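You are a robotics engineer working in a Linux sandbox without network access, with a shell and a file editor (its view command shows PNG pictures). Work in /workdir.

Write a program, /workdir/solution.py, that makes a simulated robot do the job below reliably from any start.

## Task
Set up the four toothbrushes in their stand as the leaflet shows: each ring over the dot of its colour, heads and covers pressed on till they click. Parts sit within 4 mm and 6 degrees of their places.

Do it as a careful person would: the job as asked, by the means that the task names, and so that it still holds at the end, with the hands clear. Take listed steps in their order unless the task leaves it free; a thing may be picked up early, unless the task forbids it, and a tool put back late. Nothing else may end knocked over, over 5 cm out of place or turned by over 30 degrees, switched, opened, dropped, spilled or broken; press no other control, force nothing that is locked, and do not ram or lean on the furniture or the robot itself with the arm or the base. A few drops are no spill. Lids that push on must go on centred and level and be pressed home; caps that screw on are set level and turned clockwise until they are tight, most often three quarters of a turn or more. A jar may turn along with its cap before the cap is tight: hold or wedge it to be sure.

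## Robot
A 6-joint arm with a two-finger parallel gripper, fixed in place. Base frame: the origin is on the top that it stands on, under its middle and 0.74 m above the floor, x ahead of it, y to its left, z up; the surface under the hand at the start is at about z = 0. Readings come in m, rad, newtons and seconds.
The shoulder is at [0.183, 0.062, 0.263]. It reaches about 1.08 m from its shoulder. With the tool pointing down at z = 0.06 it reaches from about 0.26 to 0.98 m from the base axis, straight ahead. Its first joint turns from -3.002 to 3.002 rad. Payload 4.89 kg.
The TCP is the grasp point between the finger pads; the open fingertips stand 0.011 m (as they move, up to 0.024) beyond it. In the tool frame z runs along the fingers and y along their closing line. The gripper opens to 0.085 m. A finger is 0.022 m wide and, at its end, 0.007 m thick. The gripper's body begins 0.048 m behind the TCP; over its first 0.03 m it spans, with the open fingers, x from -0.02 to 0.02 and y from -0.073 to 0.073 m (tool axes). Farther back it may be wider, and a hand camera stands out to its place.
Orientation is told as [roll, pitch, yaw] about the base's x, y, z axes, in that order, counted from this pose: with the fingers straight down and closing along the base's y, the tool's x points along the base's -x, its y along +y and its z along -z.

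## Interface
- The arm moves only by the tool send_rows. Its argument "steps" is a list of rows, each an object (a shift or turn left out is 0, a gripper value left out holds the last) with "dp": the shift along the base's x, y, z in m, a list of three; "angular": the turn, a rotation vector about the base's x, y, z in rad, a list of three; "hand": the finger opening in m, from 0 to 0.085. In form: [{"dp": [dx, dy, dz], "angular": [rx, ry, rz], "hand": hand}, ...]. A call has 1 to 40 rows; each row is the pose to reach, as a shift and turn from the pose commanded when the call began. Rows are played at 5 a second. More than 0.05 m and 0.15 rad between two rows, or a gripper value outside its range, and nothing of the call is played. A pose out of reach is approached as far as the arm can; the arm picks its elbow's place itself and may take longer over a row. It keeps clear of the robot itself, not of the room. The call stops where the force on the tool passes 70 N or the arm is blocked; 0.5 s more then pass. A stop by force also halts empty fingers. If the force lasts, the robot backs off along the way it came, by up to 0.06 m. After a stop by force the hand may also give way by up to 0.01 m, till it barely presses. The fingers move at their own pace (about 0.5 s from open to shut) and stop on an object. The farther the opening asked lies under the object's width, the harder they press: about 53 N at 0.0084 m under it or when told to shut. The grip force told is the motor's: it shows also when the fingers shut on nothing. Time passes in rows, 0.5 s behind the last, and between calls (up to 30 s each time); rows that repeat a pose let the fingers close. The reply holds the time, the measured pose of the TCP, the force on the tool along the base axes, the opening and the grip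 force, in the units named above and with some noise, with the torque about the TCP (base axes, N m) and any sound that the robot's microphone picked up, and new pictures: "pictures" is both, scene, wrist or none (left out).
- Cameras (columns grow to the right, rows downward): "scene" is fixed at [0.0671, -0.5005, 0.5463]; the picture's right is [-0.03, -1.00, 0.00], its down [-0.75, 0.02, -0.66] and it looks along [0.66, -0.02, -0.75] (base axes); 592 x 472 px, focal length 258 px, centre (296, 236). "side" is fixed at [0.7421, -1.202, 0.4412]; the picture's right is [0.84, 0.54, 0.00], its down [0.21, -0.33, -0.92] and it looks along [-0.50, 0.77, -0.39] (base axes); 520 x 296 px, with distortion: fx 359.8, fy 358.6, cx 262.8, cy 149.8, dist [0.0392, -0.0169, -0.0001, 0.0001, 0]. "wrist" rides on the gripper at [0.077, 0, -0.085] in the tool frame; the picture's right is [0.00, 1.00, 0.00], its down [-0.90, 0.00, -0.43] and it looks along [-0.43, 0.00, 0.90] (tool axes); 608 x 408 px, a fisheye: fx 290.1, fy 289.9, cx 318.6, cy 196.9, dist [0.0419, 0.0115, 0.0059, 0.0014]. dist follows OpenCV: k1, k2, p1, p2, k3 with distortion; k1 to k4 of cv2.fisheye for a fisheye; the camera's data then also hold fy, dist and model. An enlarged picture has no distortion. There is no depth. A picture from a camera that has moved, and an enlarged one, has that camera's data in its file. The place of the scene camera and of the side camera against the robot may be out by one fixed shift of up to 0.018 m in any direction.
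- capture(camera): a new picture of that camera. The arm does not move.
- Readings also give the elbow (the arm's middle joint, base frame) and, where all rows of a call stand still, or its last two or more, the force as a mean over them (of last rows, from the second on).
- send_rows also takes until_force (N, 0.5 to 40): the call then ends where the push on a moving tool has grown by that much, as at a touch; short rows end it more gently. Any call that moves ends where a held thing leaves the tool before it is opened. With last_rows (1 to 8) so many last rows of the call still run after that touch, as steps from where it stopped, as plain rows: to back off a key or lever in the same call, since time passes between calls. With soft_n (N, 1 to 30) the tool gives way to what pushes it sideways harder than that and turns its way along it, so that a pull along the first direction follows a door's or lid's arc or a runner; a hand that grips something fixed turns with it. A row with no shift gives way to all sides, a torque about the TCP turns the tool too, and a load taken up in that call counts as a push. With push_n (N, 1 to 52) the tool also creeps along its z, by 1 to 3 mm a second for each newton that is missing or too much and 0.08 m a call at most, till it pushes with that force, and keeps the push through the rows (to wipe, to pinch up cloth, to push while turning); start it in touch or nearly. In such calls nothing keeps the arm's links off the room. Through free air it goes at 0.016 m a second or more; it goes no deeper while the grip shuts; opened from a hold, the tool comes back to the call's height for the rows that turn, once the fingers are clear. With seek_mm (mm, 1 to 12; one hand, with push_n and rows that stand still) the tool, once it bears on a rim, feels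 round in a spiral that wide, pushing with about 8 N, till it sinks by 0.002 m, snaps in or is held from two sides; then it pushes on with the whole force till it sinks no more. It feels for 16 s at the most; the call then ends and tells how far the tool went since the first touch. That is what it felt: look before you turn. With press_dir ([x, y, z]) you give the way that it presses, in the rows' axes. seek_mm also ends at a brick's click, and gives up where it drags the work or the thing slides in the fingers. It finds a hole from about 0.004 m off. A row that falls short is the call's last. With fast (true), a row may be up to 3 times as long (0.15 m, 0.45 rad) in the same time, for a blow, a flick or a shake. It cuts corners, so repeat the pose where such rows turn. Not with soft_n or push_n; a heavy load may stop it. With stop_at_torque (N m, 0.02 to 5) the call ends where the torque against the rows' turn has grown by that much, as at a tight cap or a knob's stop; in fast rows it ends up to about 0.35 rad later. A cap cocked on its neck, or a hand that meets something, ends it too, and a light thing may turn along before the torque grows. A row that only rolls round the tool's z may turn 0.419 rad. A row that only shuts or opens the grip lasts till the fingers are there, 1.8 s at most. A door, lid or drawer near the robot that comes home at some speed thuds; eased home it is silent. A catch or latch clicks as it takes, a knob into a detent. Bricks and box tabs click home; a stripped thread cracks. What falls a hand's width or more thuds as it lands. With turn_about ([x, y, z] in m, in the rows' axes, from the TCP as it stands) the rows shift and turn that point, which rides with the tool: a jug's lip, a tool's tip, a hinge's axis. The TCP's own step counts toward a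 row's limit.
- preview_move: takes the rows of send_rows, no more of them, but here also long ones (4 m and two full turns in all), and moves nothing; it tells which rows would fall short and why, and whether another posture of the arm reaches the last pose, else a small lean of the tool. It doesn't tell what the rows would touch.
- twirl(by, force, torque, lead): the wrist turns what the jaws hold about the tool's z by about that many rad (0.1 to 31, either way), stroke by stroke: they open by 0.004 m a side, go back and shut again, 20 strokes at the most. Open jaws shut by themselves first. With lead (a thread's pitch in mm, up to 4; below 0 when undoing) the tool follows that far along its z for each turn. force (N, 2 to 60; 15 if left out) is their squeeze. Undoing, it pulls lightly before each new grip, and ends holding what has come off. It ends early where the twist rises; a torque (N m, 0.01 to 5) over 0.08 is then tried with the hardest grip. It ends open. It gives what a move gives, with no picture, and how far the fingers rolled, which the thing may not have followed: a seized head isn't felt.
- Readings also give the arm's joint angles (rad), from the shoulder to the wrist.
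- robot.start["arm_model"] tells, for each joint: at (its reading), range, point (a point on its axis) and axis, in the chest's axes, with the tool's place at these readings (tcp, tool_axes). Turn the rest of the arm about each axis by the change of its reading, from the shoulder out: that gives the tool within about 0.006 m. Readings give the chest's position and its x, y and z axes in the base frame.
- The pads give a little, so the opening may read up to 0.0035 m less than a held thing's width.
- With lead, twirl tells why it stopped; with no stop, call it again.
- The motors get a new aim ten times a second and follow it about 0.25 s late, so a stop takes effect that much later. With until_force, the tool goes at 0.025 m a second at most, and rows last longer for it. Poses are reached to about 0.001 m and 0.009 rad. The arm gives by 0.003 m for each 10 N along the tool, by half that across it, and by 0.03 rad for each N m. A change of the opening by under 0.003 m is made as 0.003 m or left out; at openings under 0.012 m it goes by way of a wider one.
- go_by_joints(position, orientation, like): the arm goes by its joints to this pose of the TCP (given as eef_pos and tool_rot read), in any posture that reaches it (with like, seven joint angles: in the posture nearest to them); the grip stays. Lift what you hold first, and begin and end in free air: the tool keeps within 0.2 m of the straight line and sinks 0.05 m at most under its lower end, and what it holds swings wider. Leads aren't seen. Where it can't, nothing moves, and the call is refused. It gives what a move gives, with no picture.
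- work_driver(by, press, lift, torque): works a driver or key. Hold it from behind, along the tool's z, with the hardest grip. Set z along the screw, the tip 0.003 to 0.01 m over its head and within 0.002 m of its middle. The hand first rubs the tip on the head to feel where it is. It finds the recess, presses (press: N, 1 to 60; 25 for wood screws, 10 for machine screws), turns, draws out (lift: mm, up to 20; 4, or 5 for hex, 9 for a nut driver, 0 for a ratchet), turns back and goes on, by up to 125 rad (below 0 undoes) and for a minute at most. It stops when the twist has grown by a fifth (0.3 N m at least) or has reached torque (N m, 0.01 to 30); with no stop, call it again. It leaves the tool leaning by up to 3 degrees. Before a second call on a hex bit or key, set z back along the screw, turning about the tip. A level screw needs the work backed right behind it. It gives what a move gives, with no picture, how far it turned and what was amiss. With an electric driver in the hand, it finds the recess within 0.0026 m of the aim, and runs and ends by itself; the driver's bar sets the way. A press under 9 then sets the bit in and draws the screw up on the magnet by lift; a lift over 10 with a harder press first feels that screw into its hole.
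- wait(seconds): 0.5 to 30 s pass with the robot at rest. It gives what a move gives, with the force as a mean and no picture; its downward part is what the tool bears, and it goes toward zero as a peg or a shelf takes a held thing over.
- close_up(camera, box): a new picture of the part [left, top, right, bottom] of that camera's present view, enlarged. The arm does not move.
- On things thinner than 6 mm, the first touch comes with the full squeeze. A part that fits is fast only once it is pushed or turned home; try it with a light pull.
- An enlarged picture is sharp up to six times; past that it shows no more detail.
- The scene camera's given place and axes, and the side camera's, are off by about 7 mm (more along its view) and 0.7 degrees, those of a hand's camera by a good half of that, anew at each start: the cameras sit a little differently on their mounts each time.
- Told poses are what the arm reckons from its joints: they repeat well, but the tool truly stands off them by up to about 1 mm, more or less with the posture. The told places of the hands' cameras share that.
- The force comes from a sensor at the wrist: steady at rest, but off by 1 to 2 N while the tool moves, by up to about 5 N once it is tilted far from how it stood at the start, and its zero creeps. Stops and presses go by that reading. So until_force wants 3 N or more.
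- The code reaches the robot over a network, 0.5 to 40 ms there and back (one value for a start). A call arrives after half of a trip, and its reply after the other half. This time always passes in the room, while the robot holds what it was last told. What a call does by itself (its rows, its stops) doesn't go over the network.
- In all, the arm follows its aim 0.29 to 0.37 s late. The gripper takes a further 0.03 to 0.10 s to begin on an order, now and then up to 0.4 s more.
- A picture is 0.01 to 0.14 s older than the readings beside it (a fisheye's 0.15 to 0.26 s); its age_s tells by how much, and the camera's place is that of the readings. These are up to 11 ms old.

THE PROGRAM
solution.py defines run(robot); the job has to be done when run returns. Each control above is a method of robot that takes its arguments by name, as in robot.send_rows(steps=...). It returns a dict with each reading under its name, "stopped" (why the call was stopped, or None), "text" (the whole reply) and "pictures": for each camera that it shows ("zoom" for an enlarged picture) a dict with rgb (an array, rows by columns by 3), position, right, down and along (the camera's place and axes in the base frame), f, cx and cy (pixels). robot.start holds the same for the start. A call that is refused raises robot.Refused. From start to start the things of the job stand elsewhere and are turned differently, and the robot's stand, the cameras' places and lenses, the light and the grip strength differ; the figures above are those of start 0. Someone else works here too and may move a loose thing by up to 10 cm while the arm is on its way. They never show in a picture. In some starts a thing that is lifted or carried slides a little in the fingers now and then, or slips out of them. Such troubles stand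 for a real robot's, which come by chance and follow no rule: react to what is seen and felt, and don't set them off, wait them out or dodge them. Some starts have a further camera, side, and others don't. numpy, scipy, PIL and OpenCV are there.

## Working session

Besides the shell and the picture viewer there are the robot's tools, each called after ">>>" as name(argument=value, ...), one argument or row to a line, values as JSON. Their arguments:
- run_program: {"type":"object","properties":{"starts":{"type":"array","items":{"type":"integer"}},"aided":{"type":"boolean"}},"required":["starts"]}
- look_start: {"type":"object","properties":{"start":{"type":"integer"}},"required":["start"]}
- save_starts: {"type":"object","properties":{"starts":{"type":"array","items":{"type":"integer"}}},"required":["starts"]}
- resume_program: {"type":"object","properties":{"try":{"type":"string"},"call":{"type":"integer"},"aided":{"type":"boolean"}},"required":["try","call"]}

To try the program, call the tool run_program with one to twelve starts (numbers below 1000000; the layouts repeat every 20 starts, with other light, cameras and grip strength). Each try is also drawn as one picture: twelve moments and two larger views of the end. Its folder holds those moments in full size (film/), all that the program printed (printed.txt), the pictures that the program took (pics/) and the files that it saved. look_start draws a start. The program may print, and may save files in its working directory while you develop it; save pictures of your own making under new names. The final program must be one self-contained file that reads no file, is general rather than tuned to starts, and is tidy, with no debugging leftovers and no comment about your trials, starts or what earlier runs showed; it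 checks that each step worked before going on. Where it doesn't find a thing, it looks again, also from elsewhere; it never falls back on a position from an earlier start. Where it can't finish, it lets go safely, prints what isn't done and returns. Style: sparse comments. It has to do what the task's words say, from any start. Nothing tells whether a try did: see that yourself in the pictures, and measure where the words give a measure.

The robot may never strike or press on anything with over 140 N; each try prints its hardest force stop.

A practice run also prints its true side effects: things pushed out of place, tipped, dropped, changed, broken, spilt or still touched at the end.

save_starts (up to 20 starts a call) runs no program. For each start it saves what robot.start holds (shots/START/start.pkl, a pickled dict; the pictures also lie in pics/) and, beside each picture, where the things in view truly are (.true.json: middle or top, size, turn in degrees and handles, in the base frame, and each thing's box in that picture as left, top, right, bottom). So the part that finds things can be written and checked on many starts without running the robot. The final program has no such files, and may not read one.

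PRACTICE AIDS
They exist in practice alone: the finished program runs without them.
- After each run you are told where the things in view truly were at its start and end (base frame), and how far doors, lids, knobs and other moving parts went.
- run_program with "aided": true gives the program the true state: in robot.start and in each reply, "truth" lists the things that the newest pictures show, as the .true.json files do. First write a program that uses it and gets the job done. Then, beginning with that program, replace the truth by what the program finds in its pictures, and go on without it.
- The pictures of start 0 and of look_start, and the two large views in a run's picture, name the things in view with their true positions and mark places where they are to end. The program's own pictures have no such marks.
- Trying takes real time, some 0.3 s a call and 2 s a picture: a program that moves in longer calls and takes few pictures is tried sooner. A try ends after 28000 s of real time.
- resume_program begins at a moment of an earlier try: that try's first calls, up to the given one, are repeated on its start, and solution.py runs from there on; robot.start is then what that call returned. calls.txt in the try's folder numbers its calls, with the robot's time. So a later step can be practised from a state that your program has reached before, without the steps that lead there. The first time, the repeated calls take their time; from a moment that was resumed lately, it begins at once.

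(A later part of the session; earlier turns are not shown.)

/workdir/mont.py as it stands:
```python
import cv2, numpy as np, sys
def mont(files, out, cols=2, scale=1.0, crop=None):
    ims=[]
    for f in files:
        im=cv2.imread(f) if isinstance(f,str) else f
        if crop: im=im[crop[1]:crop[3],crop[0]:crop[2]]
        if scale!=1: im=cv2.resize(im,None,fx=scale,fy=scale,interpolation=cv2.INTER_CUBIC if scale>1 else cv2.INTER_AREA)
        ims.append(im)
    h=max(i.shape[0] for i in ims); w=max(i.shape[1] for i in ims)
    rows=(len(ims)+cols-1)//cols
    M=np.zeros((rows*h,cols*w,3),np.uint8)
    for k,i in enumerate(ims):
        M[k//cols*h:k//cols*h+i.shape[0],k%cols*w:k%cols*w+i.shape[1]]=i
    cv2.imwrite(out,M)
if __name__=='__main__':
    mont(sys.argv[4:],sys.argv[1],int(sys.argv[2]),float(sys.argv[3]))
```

View /workdir/v/a.png

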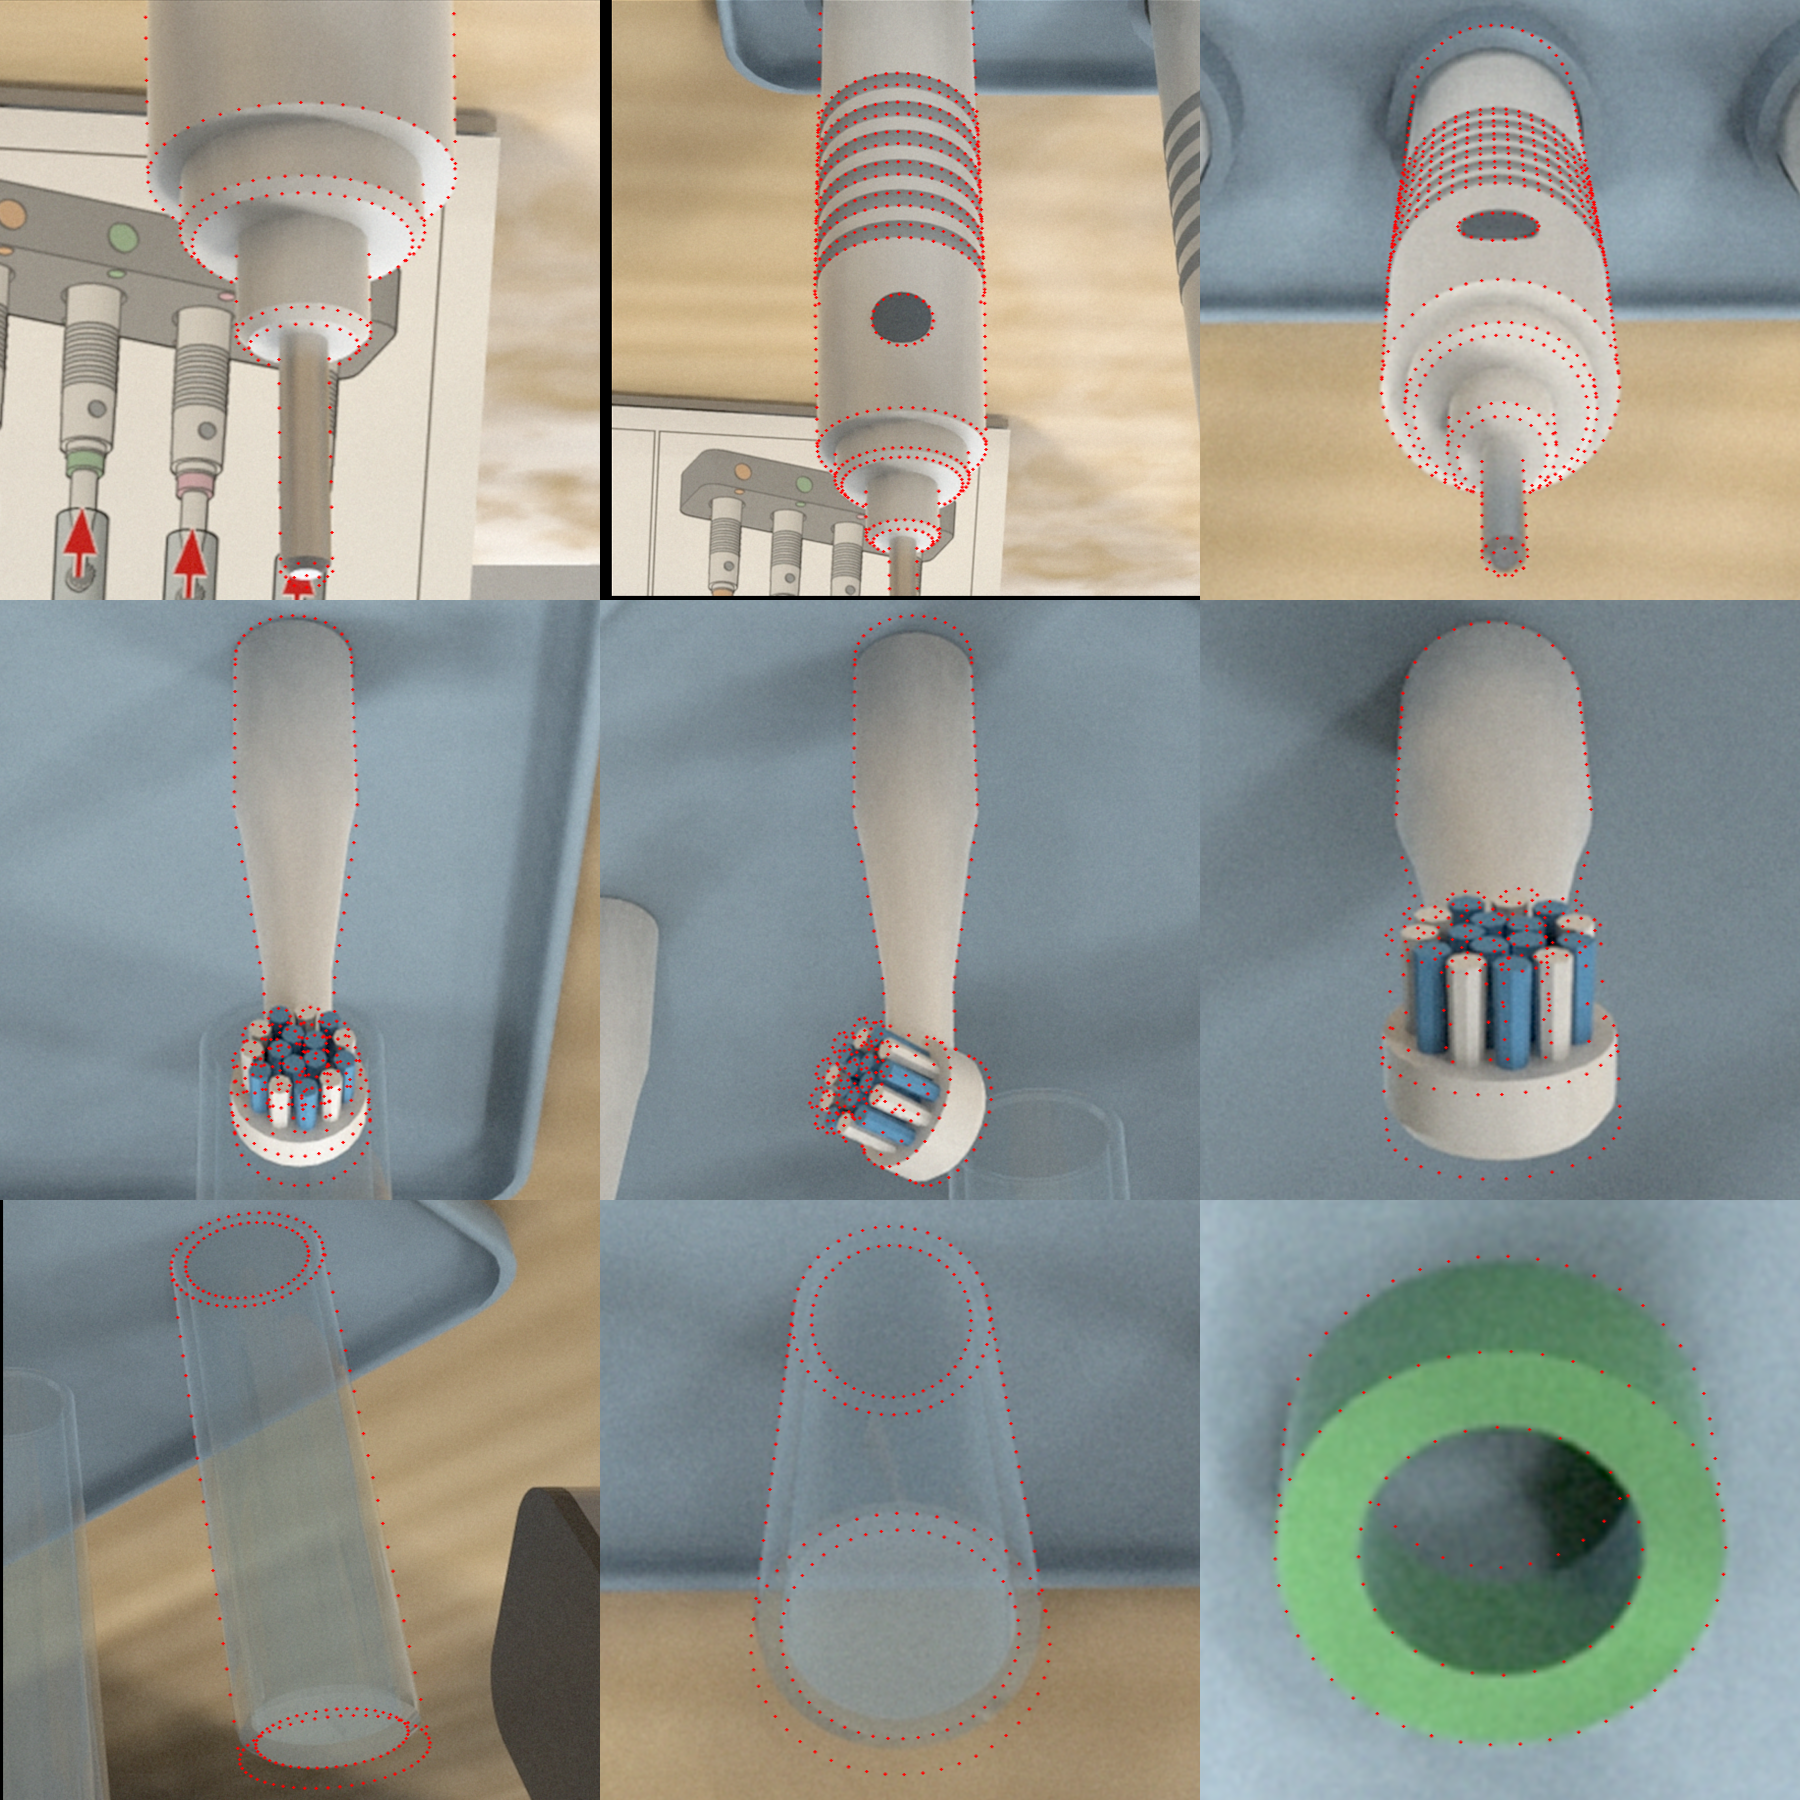

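```bash
cd /workdir && ls && cat src/a_head.py src/b_geom.py src/c_shapes.py
```

```text
aided.py
base.py
cal.py
dev.py
geo.py
mont.py
pics
prof.py
runs
shots
sl.py
solution.py
src
start0
t1.py
tab.py
tl.py
v
vis.py
"""Sets up four toothbrushes in their stand: handles, rings, heads, covers."""
import itertools

import cv2
import numpy as np
from scipy.optimize import least_squares
from scipy.spatial.transform import Rotation

MM = 0.001
DEG = np.pi / 180
X, Y, Z = np.eye(3)
DOWN = np.diag([-1.0, 1.0, -1.0])


# ---------------------------------------------------------------- geometry

def unit(v):
    return v / np.maximum(np.linalg.norm(v, axis=-1, keepdims=True), 1e-12)


def wrap(angle):
    return (angle + np.pi) % (2 * np.pi) - np.pi


def turn(vector):
    return cv2.Rodrigues(np.asarray(vector, float))[0]


def turn_of(matrix):
    return Rotation.from_matrix(matrix).as_rotvec()


def tool_axes(yaw, lean=0.0, roll=0.0):
    return turn(Z * yaw) @ turn(Y * lean) @ turn(X * roll) @ DOWN


class Pose:
    """A rigid placement. A part's origin is its foot, z its axis and x its face."""

    def __init__(self, p=(0, 0, 0), R=np.eye(3)):
        self.p, self.R = np.array(p, float), R

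    def __call__(self, points):
        return np.asarray(points) @ self.R.T + self.p

    def __matmul__(self, other):
        return Pose(self(other.p), self.R @ other.R)

    def inverse(self):
        return Pose(-self.R.T @ self.p, self.R.T)

    def shifted(self, by):
        return Pose(self.p + by, self.R)

    def spun(self, angle):
        return Pose(self.p, self.R @ turn(Z * angle))

    def at(self, height):
        return self.p + self.R[:, 2] * height

    @property
    def yaw(self):
        return np.arctan2(self.R[1, 0], self.R[0, 0])

    @property
    def tilt(self):
        return np.arccos(np.clip(self.R[2, 2], -1, 1))


def upright(point, yaw=0.0):
    return Pose(point, turn(Z * yaw))


def lattice(reach, step, axes=(X, Y)):
    ticks = np.arange(-np.floor(reach / step), np.floor(reach / step) + 1) * step
    return np.array(list(itertools.product(ticks, repeat=len(axes)))) @ np.array(axes)


# ---------------------------------------------------------------- the parts (mm)

class Shape:
    """Round pieces (foot, axis, length, r0, r1, bore), circles and marks, in a part's frame."""

    def __init__(self, length, radius, clear=False):
        self.length, self.radius, self.clear = length * MM, radius * MM, clear
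        self.pieces, self.circles = [], []

    def piece(self, z0, z1, r0, r1=None, bore=0.0, foot=(0, 0, 0), axis=Z):
        r1 = r0 if r1 is None else r1
        self.pieces.append(((foot + axis * z0) * MM, axis, (z1 - z0) * MM, r0 * MM, r1 * MM, bore * MM))

    def circle(self, z, r, foot=(0, 0, 0), axis=Z, weight=1.0):
        self.circles.append(((foot + axis * z) * MM, axis, r * MM, weight))


def make_handle():
    s = Shape(147, 13.5)
    for piece in ((0, 83, 13.5), (83, 112, 13.5, 12.7), (112, 117, 10), (117, 118, 10, 9),
                  (118, 126.2, 5.4), (126.2, 127.2, 5.4, 4.4), (127.2, 146.2, 2), (146.2, 147, 2, 1.35)):
        s.piece(*piece)
    for z, r in ((0, 13.5), (112, 12.7), (117, 10), (118, 9), (126.2, 5.4), (127.2, 4.4)):
        s.circle(z, r)
    s.circle(146.2, 2, weight=3)
    s.circle(147, 1.35, weight=3)
    for z in np.arange(50.5, 82, 6):
        s.circle(z, 13.55, weight=0.3)
        s.circle(z + 2.4, 13.55, weight=0.3)
    s.circle(13.3, 4.5, (0, 0, 97.5), X, weight=3)
    return s


def make_ring():
    s = Shape(9, 9.2)
    s.piece(0, 9, 9.2, bore=5.8)
    for z, r in itertools.product((0, 9), (5.8, 9.2)):
        s.circle(z, r)
    return s


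def make_head():
    s = Shape(66, 6.4)
    for piece in ((0, 23, 6.4), (23, 30, 6.4, 5.45), (30, 37, 5.45, 4.5), (37, 45, 4.5, 3.4), (45, 54, 3.4)):
        s.piece(*piece)
    s.circle(0, 6.4, weight=3)
    disc = np.array([0, 0, 59.6])
    s.piece(-3, 2, 6.4, foot=disc, axis=X)
    s.circle(-3, 6.4, disc, X, weight=1.5)
    s.circle(2, 6.4, disc, X, weight=1.5)
    for count, r in ((10, 4.7), (5, 2.2)):
        for a in np.arange(count) * 2 * np.pi / count:
            foot = disc + r * np.array([0, np.cos(a), np.sin(a)])
            s.piece(2, 8.6, 1.0, foot=foot, axis=X)
            s.circle(8.6, 1.0, foot, X, weight=0.5)
    return s


def make_cover():
    s = Shape(86.5, 12.9, clear=True)
    s.piece(0, 86.5, 12.9)
    for z, r in ((0, 12.9), (0, 10.4), (84.5, 10.4), (86.5, 12.9)):
        s.circle(z, r)
    return s


SHAPES = {'handle': make_handle(), 'ring': make_ring(), 'head': make_head(), 'cover': make_cover()}


def finger_tip(opening):
    """How far the fingertips stand beyond the TCP."""
    return np.sqrt((57.5 * MM) ** 2 - (opening / 2 - 5.5 * MM) ** 2) - 33 * MM
```

```bash
cd /workdir && cat src/d_view.py dev.py t1.py
```

```text
# ---------------------------------------------------------------- pictures

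class View:
    """A picture with its camera; `mount` corrects the told place and axes of the camera."""

    def __init__(self, picture, mount=np.zeros(6), tool=None, opening=0.0):
        self.rgb = np.ascontiguousarray(picture['rgb'])
        self.tool, self.opening = tool, opening
        u, _, vt = np.linalg.svd(np.array([picture[k] for k in ('right', 'down', 'along')], float))
        self.told = Pose(picture['position'], (u @ vt).T)
        self.focal = np.array([picture['f'], picture.get('fy', picture['f'])])
        self.centre = np.array([picture['cx'], picture['cy']]) - 0.5
        self.model, self.dist = picture.get('model'), picture.get('dist')
        self.size = np.array(self.rgb.shape[1::-1])
        self.tone = np.sqrt(self.rgb.astype(np.float32) + 6)
        self.remount(mount)

    def remount(self, mount):
        self.pose = self.told @ Pose(mount[3:], turn(mount[:3]))
        return self

    def project(self, points):
        q = (np.asarray(points) - self.pose.p) @ self.pose.R
        r = np.maximum(np.hypot(q[..., 0], q[..., 1]), 1e-9)
        if self.model == 'fisheye':
            t = np.arctan2(r, q[..., 2])
            gain = t * np.polyval([*self.dist[3::-1], 1], t * t) / r
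        else:
            gain = 1 / np.maximum(q[..., 2], 1e-6)
            if self.dist is not None:
                gain = gain * np.polyval([self.dist[1], self.dist[0], 1], np.minimum(r * gain, 1.2) ** 2)
        return q[..., :2] * gain[..., None] * self.focal + self.centre

    def inside(self, pixels, border=2):
        return ((pixels >= border) & (pixels <= self.size - 1 - border)).all(-1)

    def scale(self, point):
        """Pixels for each metre at that point."""
        across = unit(np.cross(point - self.pose.p, self.pose.R[:, 1])) * MM
        return np.linalg.norm(self.project(point + across) - self.project(point)) / MM

    def colours(self, points):
        return sample(self.rgb, self.project(points)).astype(float)

    def behind_fingers(self, points):
        if self.tool is None:
            return np.zeros(points.shape[:-1], bool)
        w, tip = self.opening / 2, finger_tip(self.opening)
        eye = self.tool.inverse()(self.pose.p)
        ray = self.tool.inverse()(points) - eye
        ray[np.abs(ray) < 1e-9] = 1e-9
        hidden = np.zeros(points.shape[:-1], bool)
        boxes = [((-0.012, w + 0.0002, tip - 0.039), (0.012, w + 0.012, tip + 0.001)),
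                 ((-0.02, w + 0.002, -0.08), (0.02, w + 0.05, tip - 0.038)),
                 ((-0.01, w + 0.002, tip - 0.04), (0.01, w + 0.022, tip - 0.012)),
                 ((-0.03, 0, -0.1), (0.03, 0.07, -0.06))]
        for (low, high), side in itertools.product(boxes, (1, -1)):
            t = (np.array([low, high])[:, None] * (1, side, 1) - eye) / ray.reshape(-1, 3)
            enter, leave = t.min(0).max(-1), t.max(0).min(-1)
            hidden |= ((enter < leave) & (enter < 1) & (leave > 0)).reshape(hidden.shape)
        return hidden


def sample(image, pixels):
    flat = pixels.reshape(-1, 2).astype(np.float32)
    rows = np.resize(flat, (len(flat) // 1024 + 1, 1024, 2))
    out = cv2.remap(image, rows, None, cv2.INTER_LINEAR)
    return out.reshape(-1, *image.shape[2:])[:len(flat)].reshape(*pixels.shape[:-1], *image.shape[2:])


def hidden_by(shape, pose, points, eye):
    """Which of the points the shape hides from the eye."""
    if shape.clear:
        return np.zeros(len(points), bool)
    start = pose.inverse()(points)
    ray = unit(pose.inverse()(eye) - start)
    foot, axis, length, r0, r1, bore = (np.array(column) for column in zip(*shape.pieces))
    offset = start[:, None] - foot
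    s, ds = (offset * axis).sum(-1), ray @ axis.T + 1e-12
    offset, across = offset - s[..., None] * axis, ray[:, None] - ds[..., None] * axis
    a, b = (across ** 2).sum(-1) + 1e-12, (offset * across).sum(-1)

    def chord(radius):
        root = np.sqrt(np.maximum(b * b - a * ((offset ** 2).sum(-1) - radius ** 2), 0))
        return (-b - root) / a, (-b + root) / a

    ends = np.array([0.05 * MM - s, length - 0.05 * MM - s]) / ds
    enter, leave = chord(np.minimum(r0, r1) - 0.05 * MM)
    enter, leave = np.maximum(np.maximum(enter, ends.min(0)), 0), np.minimum(leave, ends.max(0))
    free = chord(bore + 0.05 * MM)
    through = (bore > 0) & (free[0] <= enter) & (leave <= free[1])
    return ((enter < leave) & ~through).any(-1)


def outline(shape, pose, view, others=()):
    """The edges that the view should show: points, their pixels, normals there and weights."""
    eye = pose.inverse()(view.pose.p)
    points, tangents, weights = [], [], []
    for centre, axis, r, weight in shape.circles:
        a = np.linspace(0, 2 * np.pi, int(np.clip(r * 5000, 8, 48)), endpoint=False)[:, None]
        u = unit(np.cross(axis, eye - centre))
        v = np.cross(axis, u)
        points.append(centre + r * (np.cos(a) * u + np.sin(a) * v))
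        tangents.append(np.cos(a) * v - np.sin(a) * u)
        weights.append(np.full(len(a), weight))
    for foot, axis, length, r0, r1, _ in shape.pieces:
        along = (eye - foot) @ axis
        towards = eye - foot - along * axis
        cosine = (r0 + (r1 - r0) * along / length) / np.linalg.norm(towards)
        if abs(cosine) > 0.9 or length < 2 * MM:
            continue
        count = int(np.clip(length / (2 * MM), 3, 22))
        t = (np.arange(count)[:, None] + 0.5) / count
        for side in (1, -1):
            out = cosine * unit(towards) + side * np.sqrt(1 - cosine ** 2) * np.cross(axis, unit(towards))
            line = length * axis + (r1 - r0) * out
            points.append(foot + r0 * out + t * line)
            tangents.append(np.tile(unit(line), (count, 1)))
            weights.append(np.full(count, 1.5 if r0 > 1.5 * MM else 0.5))
    points, tangents, weights = pose(np.vstack(points)), np.vstack(tangents) @ pose.R.T, np.hstack(weights)
    pixels = view.project(points)
    keep = view.inside(pixels, 6) & ~view.behind_fingers(points)
    for other, place in [(shape, pose), *others]:
        keep &= ~hidden_by(other, place, points, view.pose.p)
    along = unit(view.project(points[keep] + tangents[keep] * 0.1 * MM) - pixels[keep])
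    return points[keep], pixels[keep], along[:, ::-1] * (1, -1), weights[keep]


def edge_strength(view, pixels, normals, blur):
    """0 to 1: how clear an edge with that normal lies at each pixel."""
    key = round(blur, 1)
    slopes = view.__dict__.setdefault('slopes', {})
    if key not in slopes:
        smooth = cv2.GaussianBlur(view.tone, (0, 0), blur)
        gx, gy = (cv2.Sobel(smooth, cv2.CV_32F, *d, scale=blur / 8) for d in ((1, 0), (0, 1)))
        tensor = np.dstack([(gx * gx).sum(2), (gx * gy).sum(2), (gy * gy).sum(2)])
        slopes[key] = tensor, max(6 * np.median(tensor[..., 0] + tensor[..., 2]), 0.003)
    tensor, floor = slopes[key]
    xx, xy, yy = np.moveaxis(sample(tensor, pixels), -1, 0)
    nx, ny = normals[..., 0], normals[..., 1]
    energy = np.maximum(xx * nx * nx + 2 * xy * nx * ny + yy * ny * ny, 0)
    return energy / (xx + yy + floor) * energy / (xx + yy + 1e-9), energy


def search(shape, poses, shifts, view, blur, others=()):
    """The pose and shift whose outline lies best on the picture's edges."""
    best = (-1.0, poses[0])
    for pose in poses:
        points, _, normals, weights = outline(shape, pose, view, others)
        if len(points) < 12:
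            continue
        pixels = view.project(points + shifts[:, None])
        sigma = max(1.0, blur * view.scale(pose.at(shape.length / 2)))
        scores = edge_strength(view, pixels, normals, sigma)[0] @ weights / weights.sum()
        if scores.max() > best[0]:
            best = (scores.max(), pose.shifted(shifts[scores.argmax()]))
    return best[1]


def nearest_edges(view, pixels, normals, reach):
    """For each pixel, the way along its normal to the likeliest edge, and that edge's clarity."""
    steps = np.linspace(-2, 2, 33) * reach
    clarity, energy = edge_strength(view, pixels[:, None] + steps[:, None] * normals[:, None],
                                    normals[:, None], float(np.clip(round(reach / 3), 1, 3)))
    left, mid, right = energy[:, :-2], energy[:, 1:-1], energy[:, 2:]
    peaks = (mid > left) & (mid >= right)
    merit = peaks * clarity[:, 1:-1] * mid ** 0.25 * np.exp(-0.5 * (steps[1:-1] / reach) ** 2)
    i, k = np.arange(len(pixels)), merit.argmax(1)
    bend = np.minimum(left[i, k] - 2 * mid[i, k] + right[i, k], -1e-9)
    way = steps[k + 1] + np.clip(0.5 * (left[i, k] - right[i, k]) / bend, -1, 1) * (steps[1] - steps[0])
    return way, clarity[i, k + 1] * peaks[i, k]


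def refine(shape, pose, views, spread, prior=None, frame=np.eye(3), others=()):
    """Fits the outline to the edges. `spread` is how far the pose may lie from the prior:
    three shifts and three turns along the frame's axes. Returns the pose and the share that fits."""
    prior, share = prior or pose, 0.0
    for reach in np.array([1.0, 0.7, 0.5, 0.35, 0.25, 0.2, 0.2]) * MM:
        rows, ways, trust, counts = [], [], [], []
        for view in views:
            points, pixels, normals, weights = outline(shape, pose, view, others)
            if len(points) < 12:
                continue
            scale = view.scale(pose.at(shape.length / 2))
            way, clarity = nearest_edges(view, pixels, normals, max(reach * scale, 1.0))
            slope = np.stack([((view.project(points + 0.1 * MM * e) - pixels) * normals).sum(1)
                              for e in np.eye(3)], 1) / (0.1 * MM * scale)
            rows.append(np.hstack([slope @ frame, np.cross(points - pose.p, slope) @ frame]))
            ways.append(way / scale)
            trust.append(clarity * weights / weights.sum())
            counts.append(np.full(len(way), max(reach, 1.0 / scale)))
        if not rows:
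            return pose, 0.0
        rows, ways, trust, width = np.vstack(rows), np.hstack(ways), np.hstack(trust), np.hstack(counts)
        off = np.r_[(pose.p - prior.p) @ frame, turn_of(pose.R @ prior.R.T) @ frame]
        pull, step = 1 / np.array(spread) ** 2, np.zeros(6)
        for _ in range(4):
            fitting = trust / (1 + (2 * (ways - rows @ step) / width) ** 2) ** 2
            w = fitting * 30 / (width / 2) ** 2
            step = np.linalg.solve(rows.T * w @ rows + np.diag(pull), rows.T @ (w * ways) - pull * off)
        pose = Pose(pose.p + frame @ step[:3], turn(frame @ step[3:]) @ pose.R)
        share = (trust * (np.abs(ways - rows @ step) < width)).sum() / len(views)
    return pose, share
import glob,pickle
from mont import mont
exec(''.join(open(f).read() for f in sorted(glob.glob('/workdir/src/[a-h]_*.py'))))
np.set_printoptions(precision=2,suppress=True,linewidth=200)
def overlay(view,items,crop=None,zoom=1.5,gamma=0.7):
    im=(255*(view.rgb[...,::-1]/255.)**gamma).astype(np.uint8); o=np.zeros(2)
    if crop:
        uv=np.vstack([outline(s,p,view)[1] for s,p in items]); c=(uv.min(0)+uv.max(0))/2; h=(uv.max(0)-uv.min(0)).max()/2+12
        o=c-h; zoom=crop/(2*h)
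        im=cv2.warpAffine(im,np.array([[zoom,0,-o[0]*zoom],[0,zoom,-o[1]*zoom]]),(crop,crop),flags=cv2.INTER_CUBIC)
    else: im=cv2.warpAffine(im,np.array([[zoom,0,0],[0,zoom,0.]]),(int(view.size[0]*zoom),int(view.size[1]*zoom)),flags=cv2.INTER_CUBIC)
    for s,p in items:
        for uv in outline(s,p,view,[i for i in items if i[1] is not p])[1]:
            cv2.circle(im,tuple(np.round((uv-o)*zoom*16).astype(int).tolist()),16,(0,0,255),-1,cv2.LINE_AA,4)
    return im
def show(p): return '%s yaw %.1f tilt %.2f'%(p.p*1000,p.yaw/DEG,p.tilt/DEG)
MOUNT0=np.r_[np.radians([0.099,0.713,0.643]),np.array([-1.843,2.73,0.79])/1000]
def old(run,i,w=0.085):
    l=pickle.load(open(f'/workdir/runs/{run}/log.pkl','rb'))[i]
    return View(l['pic'],MOUNT0,Pose(l['p'],l['R']),w)
from dev import *
import time
T=[('handle',old('004_start0',21),(0.247,-0.7)),('handle',old('004_start0',22),(0.247,-0.7)),('handle',old('003_start0',8),(0.247,-0.76)),('head',old('004_start0',26),(0.324,-0.3)),('head',old('004_start0',29),(0.324,-0.3)),('head',old('003_start0',11),(0.324,-0.24)),('cover',old('004_start0',30),(0.247,-0.3)),('cover',old('003_start0',14),(0.247,-0.24)),('ring',old('006_start0',0,0.03),(0.323,-0.7))]
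ims=[]
for k,v,xy in T:
    t=time.time(); s=SHAPES[k]; p0=upright([*xy,0.0044])
    p=search(s,[p0.shifted([0.003,0.002,0])],lattice(8*MM,0.6*MM),v,0.5*MM)
    p,q=refine(s,p,[v],[.01,.01,.001,1e-4,1e-4,0.2],p0); print(k,show(p),round(q,2),round(time.time()-t,2)); ims.append(overlay(v,[(s,p)],600))
mont(ims,'v/a.png',3)
```

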